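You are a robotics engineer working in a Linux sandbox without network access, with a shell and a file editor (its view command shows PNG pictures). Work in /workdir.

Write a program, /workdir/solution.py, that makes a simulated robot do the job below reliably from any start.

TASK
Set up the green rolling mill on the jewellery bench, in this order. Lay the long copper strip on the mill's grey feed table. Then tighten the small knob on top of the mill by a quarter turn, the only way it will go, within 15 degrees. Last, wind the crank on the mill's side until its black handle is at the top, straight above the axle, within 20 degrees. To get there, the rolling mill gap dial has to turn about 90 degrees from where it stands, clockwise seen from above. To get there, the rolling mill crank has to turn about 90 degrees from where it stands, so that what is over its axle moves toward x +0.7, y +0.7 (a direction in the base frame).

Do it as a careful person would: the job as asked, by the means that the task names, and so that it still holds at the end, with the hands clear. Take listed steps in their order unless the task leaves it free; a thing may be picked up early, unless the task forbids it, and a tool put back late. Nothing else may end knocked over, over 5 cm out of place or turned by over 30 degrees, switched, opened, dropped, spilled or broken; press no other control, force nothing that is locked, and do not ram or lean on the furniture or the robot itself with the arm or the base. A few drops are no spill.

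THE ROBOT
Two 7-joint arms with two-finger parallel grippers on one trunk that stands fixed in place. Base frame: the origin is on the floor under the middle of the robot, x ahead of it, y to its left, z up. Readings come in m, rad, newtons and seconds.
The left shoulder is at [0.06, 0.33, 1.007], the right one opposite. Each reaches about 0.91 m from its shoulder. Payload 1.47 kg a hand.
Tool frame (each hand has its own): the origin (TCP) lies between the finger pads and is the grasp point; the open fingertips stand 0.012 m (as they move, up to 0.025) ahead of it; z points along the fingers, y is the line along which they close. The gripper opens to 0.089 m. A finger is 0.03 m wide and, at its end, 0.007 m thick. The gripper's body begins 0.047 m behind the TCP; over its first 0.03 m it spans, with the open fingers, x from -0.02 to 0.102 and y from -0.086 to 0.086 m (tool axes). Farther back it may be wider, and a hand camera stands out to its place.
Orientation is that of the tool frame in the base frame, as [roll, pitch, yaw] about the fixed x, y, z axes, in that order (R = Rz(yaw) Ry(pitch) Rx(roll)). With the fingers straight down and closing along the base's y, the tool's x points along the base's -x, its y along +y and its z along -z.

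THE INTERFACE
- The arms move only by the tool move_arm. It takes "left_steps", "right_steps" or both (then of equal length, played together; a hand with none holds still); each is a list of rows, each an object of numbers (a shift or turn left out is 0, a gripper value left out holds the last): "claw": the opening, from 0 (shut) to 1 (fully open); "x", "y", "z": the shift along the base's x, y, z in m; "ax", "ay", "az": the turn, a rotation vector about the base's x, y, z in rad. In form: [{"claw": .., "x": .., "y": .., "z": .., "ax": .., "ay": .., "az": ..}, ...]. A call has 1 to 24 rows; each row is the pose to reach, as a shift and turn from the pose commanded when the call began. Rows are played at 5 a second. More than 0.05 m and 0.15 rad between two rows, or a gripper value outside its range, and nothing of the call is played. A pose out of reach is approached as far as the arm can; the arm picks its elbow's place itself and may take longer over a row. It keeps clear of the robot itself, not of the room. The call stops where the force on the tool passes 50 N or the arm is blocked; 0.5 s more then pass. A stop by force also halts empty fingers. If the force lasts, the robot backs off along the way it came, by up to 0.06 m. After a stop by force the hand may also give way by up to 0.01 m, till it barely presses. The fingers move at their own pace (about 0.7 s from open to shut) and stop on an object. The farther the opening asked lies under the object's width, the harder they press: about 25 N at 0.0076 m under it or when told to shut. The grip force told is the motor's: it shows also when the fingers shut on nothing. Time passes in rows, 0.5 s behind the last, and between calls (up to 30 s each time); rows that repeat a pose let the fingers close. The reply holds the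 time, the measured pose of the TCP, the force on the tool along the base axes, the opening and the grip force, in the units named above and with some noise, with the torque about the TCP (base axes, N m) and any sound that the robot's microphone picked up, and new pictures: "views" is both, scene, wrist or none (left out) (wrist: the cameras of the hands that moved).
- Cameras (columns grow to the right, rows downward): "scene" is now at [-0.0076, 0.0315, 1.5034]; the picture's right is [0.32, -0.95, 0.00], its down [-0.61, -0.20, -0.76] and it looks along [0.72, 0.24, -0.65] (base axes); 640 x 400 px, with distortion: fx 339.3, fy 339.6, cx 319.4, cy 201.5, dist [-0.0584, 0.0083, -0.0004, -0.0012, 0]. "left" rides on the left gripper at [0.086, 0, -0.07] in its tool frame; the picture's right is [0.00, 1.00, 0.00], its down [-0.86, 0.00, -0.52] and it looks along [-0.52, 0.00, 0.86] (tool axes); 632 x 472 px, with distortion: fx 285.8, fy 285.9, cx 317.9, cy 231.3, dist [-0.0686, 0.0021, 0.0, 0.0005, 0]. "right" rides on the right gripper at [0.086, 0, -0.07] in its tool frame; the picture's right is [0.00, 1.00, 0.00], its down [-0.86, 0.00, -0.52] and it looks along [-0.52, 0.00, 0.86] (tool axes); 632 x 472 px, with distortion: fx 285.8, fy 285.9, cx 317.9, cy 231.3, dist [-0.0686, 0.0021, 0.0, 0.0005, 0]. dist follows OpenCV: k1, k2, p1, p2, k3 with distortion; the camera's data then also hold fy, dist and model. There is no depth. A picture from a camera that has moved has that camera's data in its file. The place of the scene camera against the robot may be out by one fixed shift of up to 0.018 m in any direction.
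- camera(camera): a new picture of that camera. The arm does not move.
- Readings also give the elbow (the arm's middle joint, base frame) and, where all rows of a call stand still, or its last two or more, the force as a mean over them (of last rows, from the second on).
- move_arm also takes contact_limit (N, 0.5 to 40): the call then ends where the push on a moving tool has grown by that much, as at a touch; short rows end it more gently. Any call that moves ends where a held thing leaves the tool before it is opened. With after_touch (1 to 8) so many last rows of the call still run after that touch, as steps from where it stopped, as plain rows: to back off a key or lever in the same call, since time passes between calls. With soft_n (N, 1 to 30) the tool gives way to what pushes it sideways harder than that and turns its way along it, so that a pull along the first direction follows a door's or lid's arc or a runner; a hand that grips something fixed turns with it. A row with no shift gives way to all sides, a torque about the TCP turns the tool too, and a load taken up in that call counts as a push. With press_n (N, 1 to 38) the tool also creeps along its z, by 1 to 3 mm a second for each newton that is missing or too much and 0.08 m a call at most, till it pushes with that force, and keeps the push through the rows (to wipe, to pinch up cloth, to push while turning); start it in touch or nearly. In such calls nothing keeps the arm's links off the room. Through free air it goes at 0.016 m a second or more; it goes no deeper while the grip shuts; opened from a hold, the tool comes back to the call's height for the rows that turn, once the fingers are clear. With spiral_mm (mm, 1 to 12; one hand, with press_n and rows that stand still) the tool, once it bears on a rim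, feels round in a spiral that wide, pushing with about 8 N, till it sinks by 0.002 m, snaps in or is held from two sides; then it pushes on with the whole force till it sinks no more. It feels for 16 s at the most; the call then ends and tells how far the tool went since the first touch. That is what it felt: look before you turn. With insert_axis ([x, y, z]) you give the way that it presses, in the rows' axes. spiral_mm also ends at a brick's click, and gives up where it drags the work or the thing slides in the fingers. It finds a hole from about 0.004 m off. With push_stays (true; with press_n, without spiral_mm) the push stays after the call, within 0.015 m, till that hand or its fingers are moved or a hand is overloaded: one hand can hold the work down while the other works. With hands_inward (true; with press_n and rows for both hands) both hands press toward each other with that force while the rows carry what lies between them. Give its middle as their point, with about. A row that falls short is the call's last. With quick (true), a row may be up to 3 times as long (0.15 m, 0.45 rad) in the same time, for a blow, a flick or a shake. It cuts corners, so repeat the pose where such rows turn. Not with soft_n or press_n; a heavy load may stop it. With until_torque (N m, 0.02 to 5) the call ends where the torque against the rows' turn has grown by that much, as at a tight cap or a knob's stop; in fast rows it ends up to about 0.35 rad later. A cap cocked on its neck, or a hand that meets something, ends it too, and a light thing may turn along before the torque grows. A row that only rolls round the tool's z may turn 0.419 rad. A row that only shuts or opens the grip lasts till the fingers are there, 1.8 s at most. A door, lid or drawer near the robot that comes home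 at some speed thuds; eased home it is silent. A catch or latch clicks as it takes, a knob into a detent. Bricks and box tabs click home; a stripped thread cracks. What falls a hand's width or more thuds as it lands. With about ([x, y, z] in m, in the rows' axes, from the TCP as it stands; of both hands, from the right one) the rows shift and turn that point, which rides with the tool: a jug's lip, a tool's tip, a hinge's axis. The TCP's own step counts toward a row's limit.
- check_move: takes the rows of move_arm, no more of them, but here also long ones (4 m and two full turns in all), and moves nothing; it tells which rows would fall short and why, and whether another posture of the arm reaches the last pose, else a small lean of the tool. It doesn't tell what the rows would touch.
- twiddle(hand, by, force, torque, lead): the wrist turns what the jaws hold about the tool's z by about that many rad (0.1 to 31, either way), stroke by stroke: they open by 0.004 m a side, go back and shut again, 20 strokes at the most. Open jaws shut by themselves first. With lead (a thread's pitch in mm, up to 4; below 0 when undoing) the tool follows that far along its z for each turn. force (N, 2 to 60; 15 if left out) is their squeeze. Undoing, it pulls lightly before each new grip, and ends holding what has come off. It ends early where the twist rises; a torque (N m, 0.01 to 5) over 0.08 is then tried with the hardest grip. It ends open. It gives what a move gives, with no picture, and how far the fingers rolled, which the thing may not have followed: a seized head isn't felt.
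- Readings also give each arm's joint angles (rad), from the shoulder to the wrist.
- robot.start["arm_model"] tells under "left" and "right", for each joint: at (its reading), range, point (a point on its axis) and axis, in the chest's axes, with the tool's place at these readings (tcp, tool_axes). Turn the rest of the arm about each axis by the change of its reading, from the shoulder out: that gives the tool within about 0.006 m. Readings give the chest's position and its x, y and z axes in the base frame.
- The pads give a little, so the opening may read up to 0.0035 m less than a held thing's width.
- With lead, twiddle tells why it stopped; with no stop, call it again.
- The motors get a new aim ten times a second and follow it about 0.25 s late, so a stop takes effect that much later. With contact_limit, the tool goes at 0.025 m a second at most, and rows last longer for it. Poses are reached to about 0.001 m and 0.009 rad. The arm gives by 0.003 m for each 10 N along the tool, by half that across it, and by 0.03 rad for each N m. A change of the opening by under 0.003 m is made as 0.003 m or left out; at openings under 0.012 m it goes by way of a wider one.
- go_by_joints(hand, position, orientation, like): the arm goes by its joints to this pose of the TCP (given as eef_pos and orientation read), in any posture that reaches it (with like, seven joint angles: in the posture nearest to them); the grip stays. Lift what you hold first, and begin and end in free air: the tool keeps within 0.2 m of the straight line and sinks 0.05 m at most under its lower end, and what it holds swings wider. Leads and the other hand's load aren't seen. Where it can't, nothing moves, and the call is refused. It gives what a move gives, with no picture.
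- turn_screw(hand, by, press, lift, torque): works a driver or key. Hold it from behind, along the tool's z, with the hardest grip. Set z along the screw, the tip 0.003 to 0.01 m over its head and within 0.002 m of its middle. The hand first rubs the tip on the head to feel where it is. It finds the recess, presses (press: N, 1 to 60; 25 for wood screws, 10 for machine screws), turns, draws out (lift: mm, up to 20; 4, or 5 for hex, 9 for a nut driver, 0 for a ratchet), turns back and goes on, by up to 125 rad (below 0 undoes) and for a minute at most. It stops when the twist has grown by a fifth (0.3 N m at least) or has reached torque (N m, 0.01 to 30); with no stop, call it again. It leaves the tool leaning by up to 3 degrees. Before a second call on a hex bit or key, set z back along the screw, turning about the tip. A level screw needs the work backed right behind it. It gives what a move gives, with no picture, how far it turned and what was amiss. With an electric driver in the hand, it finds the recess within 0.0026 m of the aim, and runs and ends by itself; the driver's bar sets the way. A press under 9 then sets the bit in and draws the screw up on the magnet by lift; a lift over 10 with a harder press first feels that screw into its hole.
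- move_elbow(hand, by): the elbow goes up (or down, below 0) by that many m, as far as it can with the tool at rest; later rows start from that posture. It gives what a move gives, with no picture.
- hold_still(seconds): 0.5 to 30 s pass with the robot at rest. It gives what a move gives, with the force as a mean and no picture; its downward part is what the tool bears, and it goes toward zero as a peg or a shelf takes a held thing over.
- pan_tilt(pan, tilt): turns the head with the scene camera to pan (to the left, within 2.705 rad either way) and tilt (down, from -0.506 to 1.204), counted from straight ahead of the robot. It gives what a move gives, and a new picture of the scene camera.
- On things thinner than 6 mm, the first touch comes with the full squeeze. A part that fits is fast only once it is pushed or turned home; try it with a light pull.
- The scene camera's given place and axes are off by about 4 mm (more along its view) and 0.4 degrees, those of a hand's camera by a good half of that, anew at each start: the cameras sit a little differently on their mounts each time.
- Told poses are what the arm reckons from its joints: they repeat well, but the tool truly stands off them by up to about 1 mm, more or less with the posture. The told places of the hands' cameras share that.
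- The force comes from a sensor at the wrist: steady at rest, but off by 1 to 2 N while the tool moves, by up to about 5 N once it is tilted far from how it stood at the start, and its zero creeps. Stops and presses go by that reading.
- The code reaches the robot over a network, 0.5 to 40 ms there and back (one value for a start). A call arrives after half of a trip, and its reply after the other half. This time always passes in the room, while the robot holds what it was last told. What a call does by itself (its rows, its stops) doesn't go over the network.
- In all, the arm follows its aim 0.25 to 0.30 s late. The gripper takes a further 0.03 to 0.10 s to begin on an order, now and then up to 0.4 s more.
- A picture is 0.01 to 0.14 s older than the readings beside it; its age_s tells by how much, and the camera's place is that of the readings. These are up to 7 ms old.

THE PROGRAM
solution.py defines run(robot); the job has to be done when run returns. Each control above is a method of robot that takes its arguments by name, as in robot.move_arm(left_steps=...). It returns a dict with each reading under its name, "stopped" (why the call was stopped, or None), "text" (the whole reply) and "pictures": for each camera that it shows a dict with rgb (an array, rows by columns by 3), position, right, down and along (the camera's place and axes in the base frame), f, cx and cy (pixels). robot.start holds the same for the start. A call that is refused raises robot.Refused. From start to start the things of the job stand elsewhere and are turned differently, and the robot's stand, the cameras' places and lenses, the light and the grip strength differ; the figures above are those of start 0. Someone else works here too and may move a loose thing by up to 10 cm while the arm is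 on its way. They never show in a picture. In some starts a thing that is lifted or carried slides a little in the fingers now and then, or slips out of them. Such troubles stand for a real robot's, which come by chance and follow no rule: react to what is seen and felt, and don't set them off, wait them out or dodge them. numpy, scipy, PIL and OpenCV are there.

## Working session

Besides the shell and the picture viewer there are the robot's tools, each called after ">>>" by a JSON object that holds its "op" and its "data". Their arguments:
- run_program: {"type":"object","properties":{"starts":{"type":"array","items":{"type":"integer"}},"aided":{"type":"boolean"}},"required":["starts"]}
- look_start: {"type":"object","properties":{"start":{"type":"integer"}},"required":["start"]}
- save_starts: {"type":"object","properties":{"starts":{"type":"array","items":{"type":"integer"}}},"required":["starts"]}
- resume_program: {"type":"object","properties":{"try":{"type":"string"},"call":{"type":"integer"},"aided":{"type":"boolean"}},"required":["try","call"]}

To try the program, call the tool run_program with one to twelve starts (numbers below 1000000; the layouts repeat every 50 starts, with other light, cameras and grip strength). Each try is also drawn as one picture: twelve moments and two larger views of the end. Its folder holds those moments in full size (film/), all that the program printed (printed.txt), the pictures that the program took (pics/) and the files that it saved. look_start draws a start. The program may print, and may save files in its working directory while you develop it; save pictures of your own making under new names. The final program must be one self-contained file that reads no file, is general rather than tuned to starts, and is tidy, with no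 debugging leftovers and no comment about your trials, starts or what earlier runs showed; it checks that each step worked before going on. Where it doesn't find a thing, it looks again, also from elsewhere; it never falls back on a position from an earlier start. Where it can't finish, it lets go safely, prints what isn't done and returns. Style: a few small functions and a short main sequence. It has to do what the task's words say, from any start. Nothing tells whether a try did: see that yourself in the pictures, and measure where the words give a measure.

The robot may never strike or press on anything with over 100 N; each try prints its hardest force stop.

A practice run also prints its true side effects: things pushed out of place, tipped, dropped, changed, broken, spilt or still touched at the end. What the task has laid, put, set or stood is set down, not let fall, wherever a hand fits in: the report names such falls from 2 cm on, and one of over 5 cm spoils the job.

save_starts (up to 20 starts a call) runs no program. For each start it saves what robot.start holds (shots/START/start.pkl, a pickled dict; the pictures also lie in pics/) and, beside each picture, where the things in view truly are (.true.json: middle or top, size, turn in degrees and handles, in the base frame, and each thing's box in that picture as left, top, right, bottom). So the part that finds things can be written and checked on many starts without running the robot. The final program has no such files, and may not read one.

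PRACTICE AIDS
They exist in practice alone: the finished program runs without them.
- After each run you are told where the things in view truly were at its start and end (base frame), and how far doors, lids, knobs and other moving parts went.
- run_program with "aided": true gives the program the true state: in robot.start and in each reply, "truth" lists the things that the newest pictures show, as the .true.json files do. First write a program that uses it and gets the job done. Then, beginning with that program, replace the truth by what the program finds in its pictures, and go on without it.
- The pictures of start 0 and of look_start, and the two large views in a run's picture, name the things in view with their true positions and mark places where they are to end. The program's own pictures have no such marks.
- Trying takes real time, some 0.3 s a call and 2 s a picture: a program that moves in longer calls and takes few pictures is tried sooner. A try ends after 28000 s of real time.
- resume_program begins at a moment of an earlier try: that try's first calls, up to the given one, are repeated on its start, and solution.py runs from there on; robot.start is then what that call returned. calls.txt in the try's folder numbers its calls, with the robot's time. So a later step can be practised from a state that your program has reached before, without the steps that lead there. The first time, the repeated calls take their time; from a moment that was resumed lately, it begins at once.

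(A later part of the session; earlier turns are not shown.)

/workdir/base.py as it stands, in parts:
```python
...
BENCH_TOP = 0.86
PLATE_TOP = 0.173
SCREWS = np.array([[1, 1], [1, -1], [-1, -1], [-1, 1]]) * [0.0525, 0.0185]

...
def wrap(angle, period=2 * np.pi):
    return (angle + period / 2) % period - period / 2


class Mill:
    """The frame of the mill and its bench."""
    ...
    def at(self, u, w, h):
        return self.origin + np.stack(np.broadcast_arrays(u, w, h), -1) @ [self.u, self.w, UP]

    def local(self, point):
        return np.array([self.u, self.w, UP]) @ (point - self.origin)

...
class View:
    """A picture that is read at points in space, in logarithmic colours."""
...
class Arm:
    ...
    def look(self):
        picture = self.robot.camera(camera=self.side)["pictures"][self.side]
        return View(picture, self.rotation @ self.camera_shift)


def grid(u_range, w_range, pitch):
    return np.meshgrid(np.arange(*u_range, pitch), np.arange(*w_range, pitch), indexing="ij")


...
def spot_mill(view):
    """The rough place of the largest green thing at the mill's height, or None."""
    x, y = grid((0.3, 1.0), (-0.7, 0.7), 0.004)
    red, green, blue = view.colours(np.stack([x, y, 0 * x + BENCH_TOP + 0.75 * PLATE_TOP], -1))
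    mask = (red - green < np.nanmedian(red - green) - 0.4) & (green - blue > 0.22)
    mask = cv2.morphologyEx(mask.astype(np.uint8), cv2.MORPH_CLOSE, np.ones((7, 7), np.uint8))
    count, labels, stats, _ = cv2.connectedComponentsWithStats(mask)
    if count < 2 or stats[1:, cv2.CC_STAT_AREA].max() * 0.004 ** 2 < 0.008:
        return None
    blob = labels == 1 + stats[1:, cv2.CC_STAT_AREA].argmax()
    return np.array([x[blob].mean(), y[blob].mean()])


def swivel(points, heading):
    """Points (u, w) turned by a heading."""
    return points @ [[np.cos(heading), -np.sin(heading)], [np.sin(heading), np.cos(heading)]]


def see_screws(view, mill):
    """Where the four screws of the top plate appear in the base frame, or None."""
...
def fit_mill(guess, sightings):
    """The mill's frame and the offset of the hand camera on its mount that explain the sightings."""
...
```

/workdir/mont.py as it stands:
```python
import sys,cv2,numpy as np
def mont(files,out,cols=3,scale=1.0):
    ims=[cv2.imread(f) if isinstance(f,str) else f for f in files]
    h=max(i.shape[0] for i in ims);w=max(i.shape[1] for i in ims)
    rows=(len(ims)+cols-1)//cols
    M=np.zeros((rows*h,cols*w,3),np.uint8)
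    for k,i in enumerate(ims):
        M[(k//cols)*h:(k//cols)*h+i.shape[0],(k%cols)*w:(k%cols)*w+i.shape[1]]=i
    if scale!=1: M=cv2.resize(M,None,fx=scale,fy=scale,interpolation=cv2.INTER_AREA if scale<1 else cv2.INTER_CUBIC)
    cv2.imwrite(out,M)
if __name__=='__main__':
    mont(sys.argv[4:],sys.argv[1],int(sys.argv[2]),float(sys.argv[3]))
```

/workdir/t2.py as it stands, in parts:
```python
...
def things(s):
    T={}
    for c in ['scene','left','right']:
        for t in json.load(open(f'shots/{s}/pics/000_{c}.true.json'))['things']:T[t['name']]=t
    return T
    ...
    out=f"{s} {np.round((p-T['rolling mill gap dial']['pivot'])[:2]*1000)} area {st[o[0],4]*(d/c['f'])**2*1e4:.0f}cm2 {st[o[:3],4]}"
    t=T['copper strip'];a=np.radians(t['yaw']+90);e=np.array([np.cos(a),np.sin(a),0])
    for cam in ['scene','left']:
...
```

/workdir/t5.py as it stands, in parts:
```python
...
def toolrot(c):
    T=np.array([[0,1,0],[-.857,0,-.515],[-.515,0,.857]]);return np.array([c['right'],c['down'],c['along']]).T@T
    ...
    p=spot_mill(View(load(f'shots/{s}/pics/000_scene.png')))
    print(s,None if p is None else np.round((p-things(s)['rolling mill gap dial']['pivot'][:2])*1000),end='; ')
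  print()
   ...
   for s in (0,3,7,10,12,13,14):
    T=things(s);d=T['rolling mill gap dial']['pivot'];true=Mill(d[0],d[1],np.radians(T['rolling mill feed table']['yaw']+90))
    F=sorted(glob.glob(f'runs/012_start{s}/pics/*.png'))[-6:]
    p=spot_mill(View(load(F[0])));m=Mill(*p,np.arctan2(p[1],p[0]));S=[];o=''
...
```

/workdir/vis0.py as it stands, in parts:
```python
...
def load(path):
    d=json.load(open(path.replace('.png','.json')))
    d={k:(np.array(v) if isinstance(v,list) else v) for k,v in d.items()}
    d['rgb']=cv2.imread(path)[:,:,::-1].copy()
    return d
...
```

```bash
cd /workdir && python3 - <<'E'
s=open('base.py').read()
s=s.replace("PLATE_TOP = 0.173","PLATE_TOP = 0.180\nTABLE_TOP, TABLE_FRONT = 0.085, -0.120\nRIDGE_TOP, RIDGE_GRIP = 0.200, 0.1925\nAXLE_HEIGHT, CRANK_RADIUS, HANDLE_U = 0.062, 0.045, -0.160\nSTRIP_LENGTH, STRIP_WIDTH, STRIP_THICKNESS = 0.080, 0.016, 0.001").replace("[0.0525, 0.0185]","[0.051, 0.018]").replace("0.75 * PLATE_TOP","0.7 * PLATE_TOP")
s+='''

def tints(view, mill, points):
    """How much redder, yellower and brighter than the bench's wood these points look."""
    def split(red, green, blue):
        return np.array([red - green, green - blue, green])

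    wood = split(*view.colours(mill.at(*grid((-0.4, 0.8), (-0.12, 0.04), 0.008), 0)))
    wood = np.nanmedian(wood[:, wood[2] > np.nanpercentile(wood[2], 90) - 0.8], 1)
    return split(*view.colours(points)) - wood[:, None, None]


def see_edge(view, mill, u_middle):
    """The w of the bench's front edge: the first strong line across the picture, or None."""
    u, w = grid((u_middle - 0.15, u_middle + 0.15), (-0.3, -0.05), 0.0005)
    colours = view.colours(mill.at(u, w, 0))
    steps = np.median(np.nan_to_num(np.ptp(colours[..., 8:] - colours[..., :-8], axis=0)), 0)
    return steps, w[0,4:-4]


def see_strip(view, mill, u_range, w_range, height):
    """The strip's middle (u, w) and heading, judged by its part within these ranges, or None."""
    pitch = 0.001
    u, w = grid(u_range, w_range, pitch)
    redder, yellower, brighter = tints(view, mill, mill.at(u, w, height))
    copper = np.clip(np.minimum((redder - 0.2) / 0.1, yellower / 0.1), -1, 1)
    votes = np.nan_to_num(np.where((brighter < -1.2) & (copper < 0), 0, copper)).astype(np.float32)
    around = np.stack(grid((-0.046, 0.0465), (-0.046, 0.0465), pitch), -1)
    best, found = 0.4 * STRIP_LENGTH * STRIP_WIDTH / pitch ** 2, None
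    for heading in np.radians(np.arange(-90, 90, 2)):
        outside = (np.abs(swivel(around, -heading)) - [STRIP_WIDTH / 2, STRIP_LENGTH / 2]).max(-1)
        kernel = np.interp(outside, [-0.001, 0.001, 0.003, 0.004], [1, -0.3, -0.3, 0])
        score = cv2.filter2D(votes, -1, kernel, borderType=cv2.BORDER_CONSTANT)
        if score.max() > best:
            best, found = score.max(), np.array([u.flat[score.argmax()], w.flat[score.argmax()], heading])
    global SC;SC=best/1280,votes
    return found


def see_ridge(view, mill):
    """The heading of the ridge on the dial."""
    across, along = grid((-0.007, 0.007), (-0.013, 0.013), 0.0004)
    headings = np.radians(np.arange(-90, 90, 2))
    contrast = []
    for heading in headings:
        u, w = np.moveaxis(swivel(np.stack([across, along], -1), heading), -1, 0)
        contrast.append(np.abs(np.diff(view.colours(mill.at(u, w, RIDGE_TOP))[1].mean(1))).sum())
    global SC;SC=np.max(contrast)/np.median(contrast)
    return headings[np.argmax(contrast)]


def handle_at(mill, angle, u=HANDLE_U):
    """A point on the crank handle's axis; the angle counts from the top, away from the robot."""
    return mill.at(u, CRANK_RADIUS * np.sin(angle), AXLE_HEIGHT + CRANK_RADIUS * np.cos(angle))


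def see_crank(views, mill):
    """The crank's angle at which its handle looks black in all the views, or None."""
    angles = np.radians(np.arange(-130, 131))
    body = np.stack(np.meshgrid([-0.012, 0, 0.012], *[np.linspace(-0.008, 0.008, 5)] * 2), -1).reshape(-1, 3)
    points = handle_at(mill, angles)[:, None] + mill.at(*body.T) - mill.origin
    black = np.mean([np.nan_to_num(np.clip(-tints(view, mill, points)[2], 0, 1)).mean(1) for view in views], 0)
    global SC;SC=black
    return angles[black.argmax()] if black.max() > 0.6 else None
'''
open('base.py','w').write(s)
E
cat > t6.py <<'E'
import base,time
from base import *
from t5 import *
from mont import mont
import matplotlib;matplotlib.use('Agg');import matplotlib.pyplot as plt
fig,ax=plt.subplots(2,1,figsize=(12,8));ims=[]
for gain in (1,1.7):
   for s in (0,3,7,10,12,13,14):
    T=things(s);d=T['rolling mill gap dial']['pivot'];true=Mill(d[0],d[1],np.radians(T['rolling mill feed table']['yaw']+90))
    F=sorted(glob.glob(f'runs/012_start{s}/pics/*.png'))[-6:];C=[load(f) for f in F]
    for c in C[1:]:c['rgb']=np.clip(c['rgb']*float(gain if c['rgb'].mean()<170 else 1),0,255)
    m=true;S=[]
    for c in C[2:4]:
        v=View(c);S.append((toolrot(c),v.position,see_screws(v,m)));m,sh=fit_mill(m,S)
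    V=[View(c,toolrot(c)@sh if f[-9:]==F[1][-9:] or f[-8:]==F[1][-8:] else 0) for c,f in zip(C,F)]
    o=f'{gain} {s} sh {sh*1000} ridge'
    for v in V[2:4]: o+=f' {np.degrees(see_ridge(v,m)):.0f}({base.SC:.1f})'
    o+=f' crank {np.degrees(see_crank([V[2],V[4]],m)):.0f} {base.SC.max():.2f}';ax[1].plot(np.arange(-130,131),base.SC)
    st,w=see_edge(V[5],m,.4);ax[0].plot(w,st)
    t=time.time();f=see_strip(V[5],m,(.1,.75),(-.138,.15),.001);t=time.time()-t
    tt=T['copper strip'];o+=f" strip err {(f[:2]-true.local(np.array(tt['centre']))[:2])*1000} {np.degrees(wrap(f[2]-np.radians(tt['yaw']+90)+true.yaw,np.pi)):.0f} sc {base.SC[0]:.2f} t {t:.1f}"
    ims.append(cv2.cvtColor(((base.SC[1].T[::-1,::-1]+1)*127).astype(np.uint8),cv2.COLOR_GRAY2BGR))
    print(o)
plt.savefig('v/b.png');mont(ims,'v/a.png',3)
E
python3 t6.py
```

```text
Traceback (most recent call last):
  File "/workdir/t6.py", line 5, in <module>
    import matplotlib;matplotlib.use('Agg');import matplotlib.pyplot as plt
    ^^^^^^^^^^^^^^^^^
ModuleNotFoundError: No module named 'matplotlib'
```

```bash
cd /workdir && python3 - <<'E'
s=open('t6.py').read()
s=s.replace("import matplotlib;matplotlib.use('Agg');import matplotlib.pyplot as plt\nfig,ax=plt.subplots(2,1,figsize=(12,8));ims=[]","""P=np.full((600,1300,3),255,np.uint8);ims=[]
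def plot(y,y0,sc):
    cv2.polylines(P,[np.c_[np.linspace(0,1299,len(y)),y0-y*sc].astype(np.int32)],False,np.random.randint(0,200,3).tolist())""")
s=s.replace("ax[1].plot(np.arange(-130,131),base.SC)","plot(base.SC,599,280)").replace("ax[0].plot(w,st)","plot(st,299,600)").replace("plt.savefig('v/b.png')","cv2.imwrite('v/b.png',P)")
open('t6.py','w').write(s)
E
python3 t6.py
```

```text
1 0 sh [-1.8 -1.4  5.3] ridge 0(16.6) 0(10.4) crank -91 0.94 strip err [2.2 0.9] 0 sc 0.79 t 0.6
1 3 sh [-2.3  0.2  3.6] ridge 0(17.4) 0(11.1) crank -92 0.93 strip err [3. 0.] 1 sc 0.99 t 0.6
1 7 sh [0.1 1.2 4.3] ridge 0(16.0) 0(11.2) crank -88 0.95 strip err [-0.5 -0.2] 0 sc 1.06 t 0.6Traceback (most recent call last):
  File "/workdir/t6.py", line 22, in <module>
    tt=T['copper strip'];o+=f" strip err {(f[:2]-true.local(np.array(tt['centre']))[:2])*1000} {np.degrees(wrap(f[2]-np.radians(tt['yaw']+90)+true.yaw,np.pi)):.0f} sc {base.SC[0]:.2f} t {t:.1f}"
                                           ~^^^^
TypeError: 'NoneType' object is not subscriptable
```

View /workdir/v/b.png

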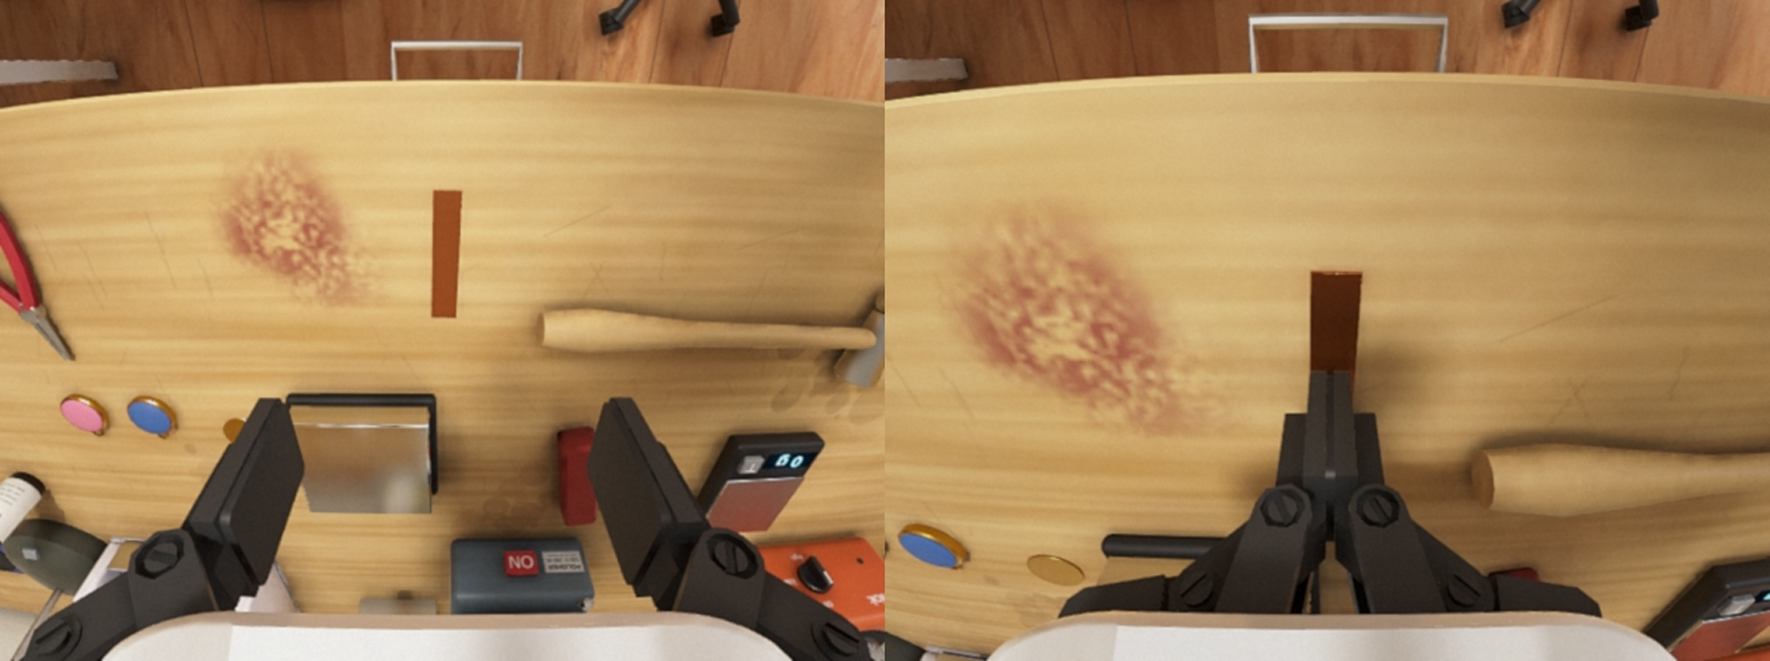

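View /workdir/v/a.png

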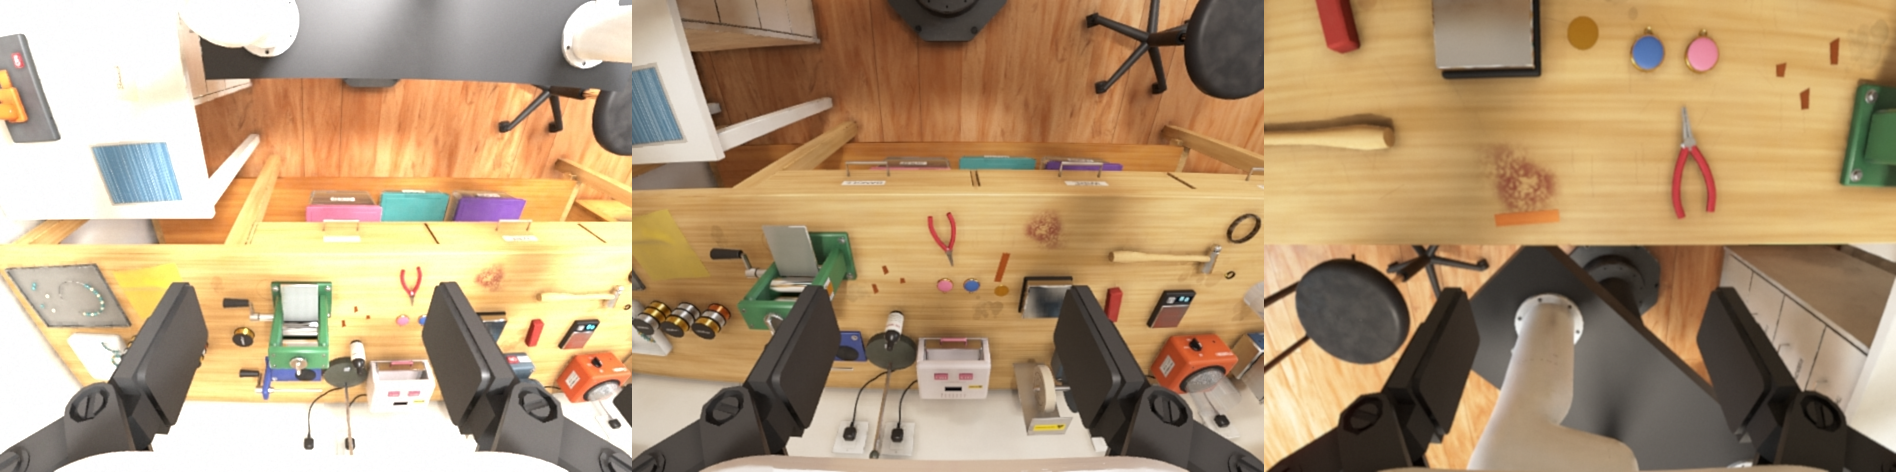

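```bash
cd /workdir && cat > t7.py <<'E'
from base import *
from t5 import *
from mont import mont
np.set_printoptions(precision=2)
ims=[]
for s in (0,10,13,12):
    T=things(s);d=T['rolling mill gap dial']['pivot'];m=Mill(d[0],d[1],np.radians(T['rolling mill feed table']['yaw']+90))
    f=sorted(glob.glob(f'runs/012_start{s}/pics/*.png'))[-1];v=View(load(f));tt=T['copper strip'];c=m.local(np.array(tt['centre']))
    P=swivel(np.c_[np.zeros(7),np.linspace(-.03,.03,7)],np.radians(tt['yaw']+90)-m.yaw)+c[:2]
    pts=m.at(*P.T,.001)[None];print(s,c,'\n',tints(v,m,pts)[:,0],np.round(np.exp(v.colours(pts)[:,0,3])-8));ims.append(f)
mont(ims,'v/a.png',2)
E
python3 t7.py
```

```text
0 [ 0.47 -0.1   0.  ] 
 [[ 0.34  0.34  0.32  0.3   0.28  0.26  0.25]
 [ 0.26  0.24  0.24  0.24  0.23  0.22  0.22]
 [-0.39 -0.38 -0.35 -0.31 -0.26 -0.21 -0.18]] [212. 125.  62.]
10 [ 0.37 -0.12  0.  ] 
 [[ 0.08  0.05  0.03  0.03  0.01  0.02  0.03]
 [ 0.08  0.04  0.01 -0.02 -0.02 -0.01  0.  ]
 [ 0.1   0.13  0.16  0.17  0.18  0.18  0.16]] [255. 203. 135.]
13 [ 0.41 -0.09  0.  ] 
 [[ 0.33  0.3   0.28  0.25  0.22  0.18  0.16]
 [ 0.26  0.25  0.21  0.2   0.17  0.17  0.15]
 [-0.41 -0.32 -0.24 -0.19 -0.12 -0.05 -0.02]] [231. 139.  73.]
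12 [ 0.54 -0.06  0.  ] 
 [[ 0.36  0.36  0.38  0.37  0.36  0.38  0.39]
 [ 0.24  0.25  0.26  0.25  0.25  0.22  0.24]
 [-0.48 -0.49 -0.54 -0.53 -0.54 -0.57 -0.59]] [164.  90.  42.]
```

View /workdir/v/a.png

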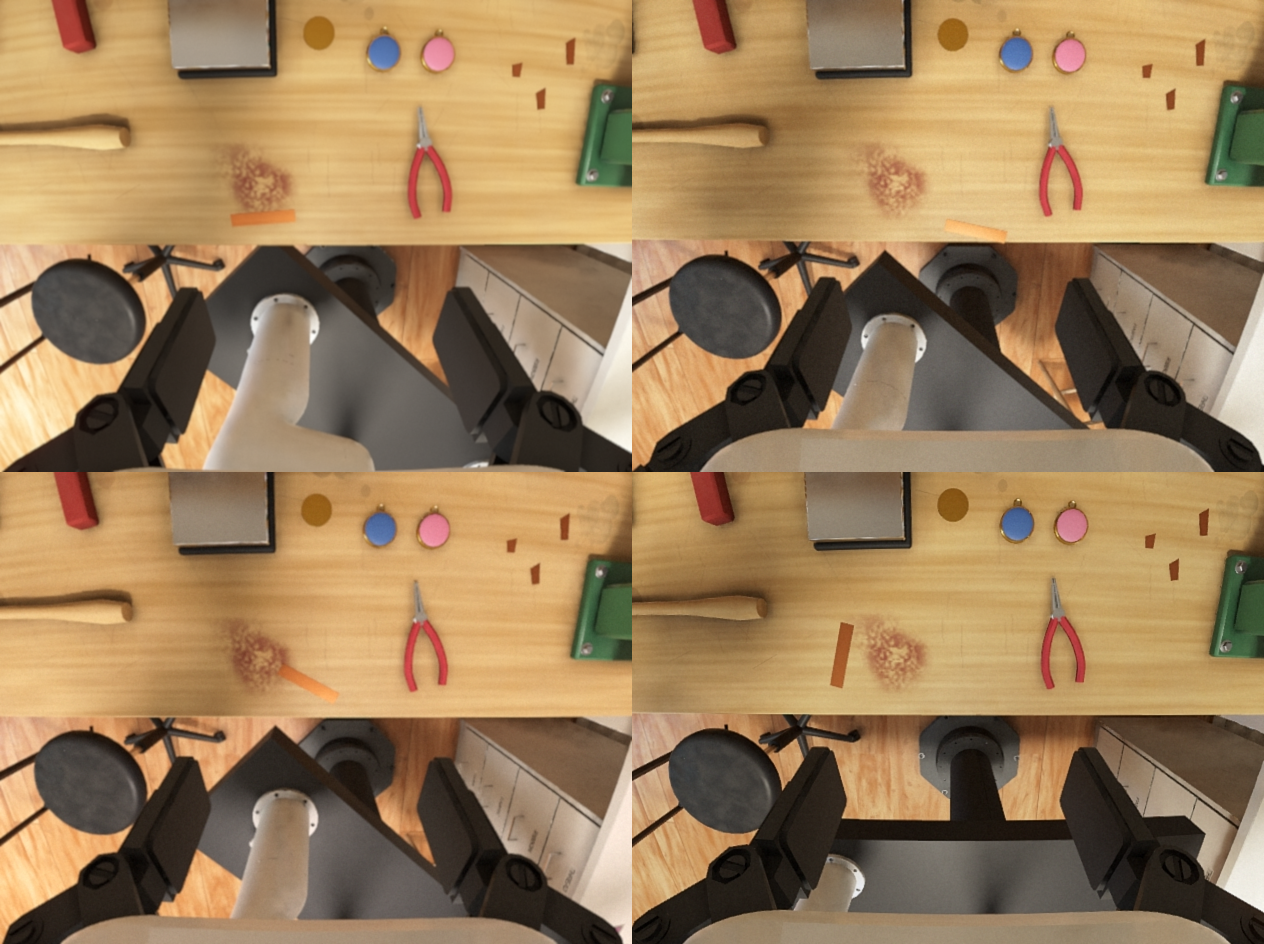

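```bash
cd /workdir && sed -i 's/;t=time.time()-t/;t=time.time()-t;f=np.full(3,np.nan) if f is None else f/' t6.py && sed -i 's/np.ptp(colours\[..., 8:\] - colours\[..., :-8\], axis=0)/np.linalg.norm(colours[..., 8:] - colours[..., :-8], axis=0)/' base.py && sed -i 's/plot(st,299,600)/plot(st,299,300)/' t6.py && python3 t6.py
```

```text
1 0 sh [-1.8 -1.4  5.3] ridge 0(16.6) 0(10.4) crank -91 0.94 strip err [2.2 0.9] 0 sc 0.79 t 0.6
1 3 sh [-2.3  0.2  3.6] ridge 0(17.4) 0(11.1) crank -92 0.93 strip err [3. 0.] 1 sc 0.99 t 0.6
1 7 sh [0.1 1.2 4.3] ridge 0(16.0) 0(11.2) crank -88 0.95 strip err [-0.5 -0.2] 0 sc 1.06 t 0.6
1 10 sh [ 0.1 -0.5 -3.4] ridge 0(13.9) 0(9.6) crank -89 0.95 strip err [nan nan] nan sc 0.40 t 0.6
1 12 sh [-3.5 -1.7  3.9] ridge 0(16.8) 0(16.0) crank -87 0.99 strip err [0. 2.] 0 sc 1.00 t 0.6
1 13 sh [ 0.7  2.7 -0.3] ridge 0(12.5) 2(9.3) crank -92 0.96 strip err [nan nan] nan sc 0.40 t 0.5
1 14 sh [ 0.7 -2.4 -5.5] ridge 0(17.3) 2(10.3) crank -91 0.97 strip err [ 0. -2.] 0 sc 0.96 t 0.5
1.7 0 sh [-1.8 -1.4  5.3] ridge 0(16.2) 0(11.3) crank -91 0.88 strip err [202.2 117.9] -4 sc 0.91 t 0.5
1.7 3 sh [-2.3  0.2  3.6] ridge 0(17.4) 0(11.1) crank -92 0.93 strip err [3. 1.] 1 sc 0.99 t 0.6
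1.7 7 sh [0.1 1.2 4.3] ridge 0(15.5) 0(11.9) crank -89 0.89 strip err [206.5  15.8] 34 sc 0.96 t 0.6
1.7 10 sh [ 0.1 -0.5 -3.4] ridge 0(14.5) 0(10.3) crank -92 0.91 strip err [339.9 135.5] 12 sc 0.97 t 0.6
1.7 12 sh [-3.5 -1.7  3.9] ridge 0(17.2) 0(13.8) crank -87 0.99 strip err [0. 2.] 0 sc 1.06 t 0.6
1.7 13 sh [ 0.7  2.7 -0.3] ridge 0(12.5) 0(10.6) crank -91 0.91 strip err [258.9 105.8] 29 sc 0.98 t 0.6
1.7 14 sh [ 0.7 -2.4 -5.4] ridge 0(15.1) 0(9.9) crank -91 0.93 strip err [147.  54.] -88 sc 0.96 t 0.6
```

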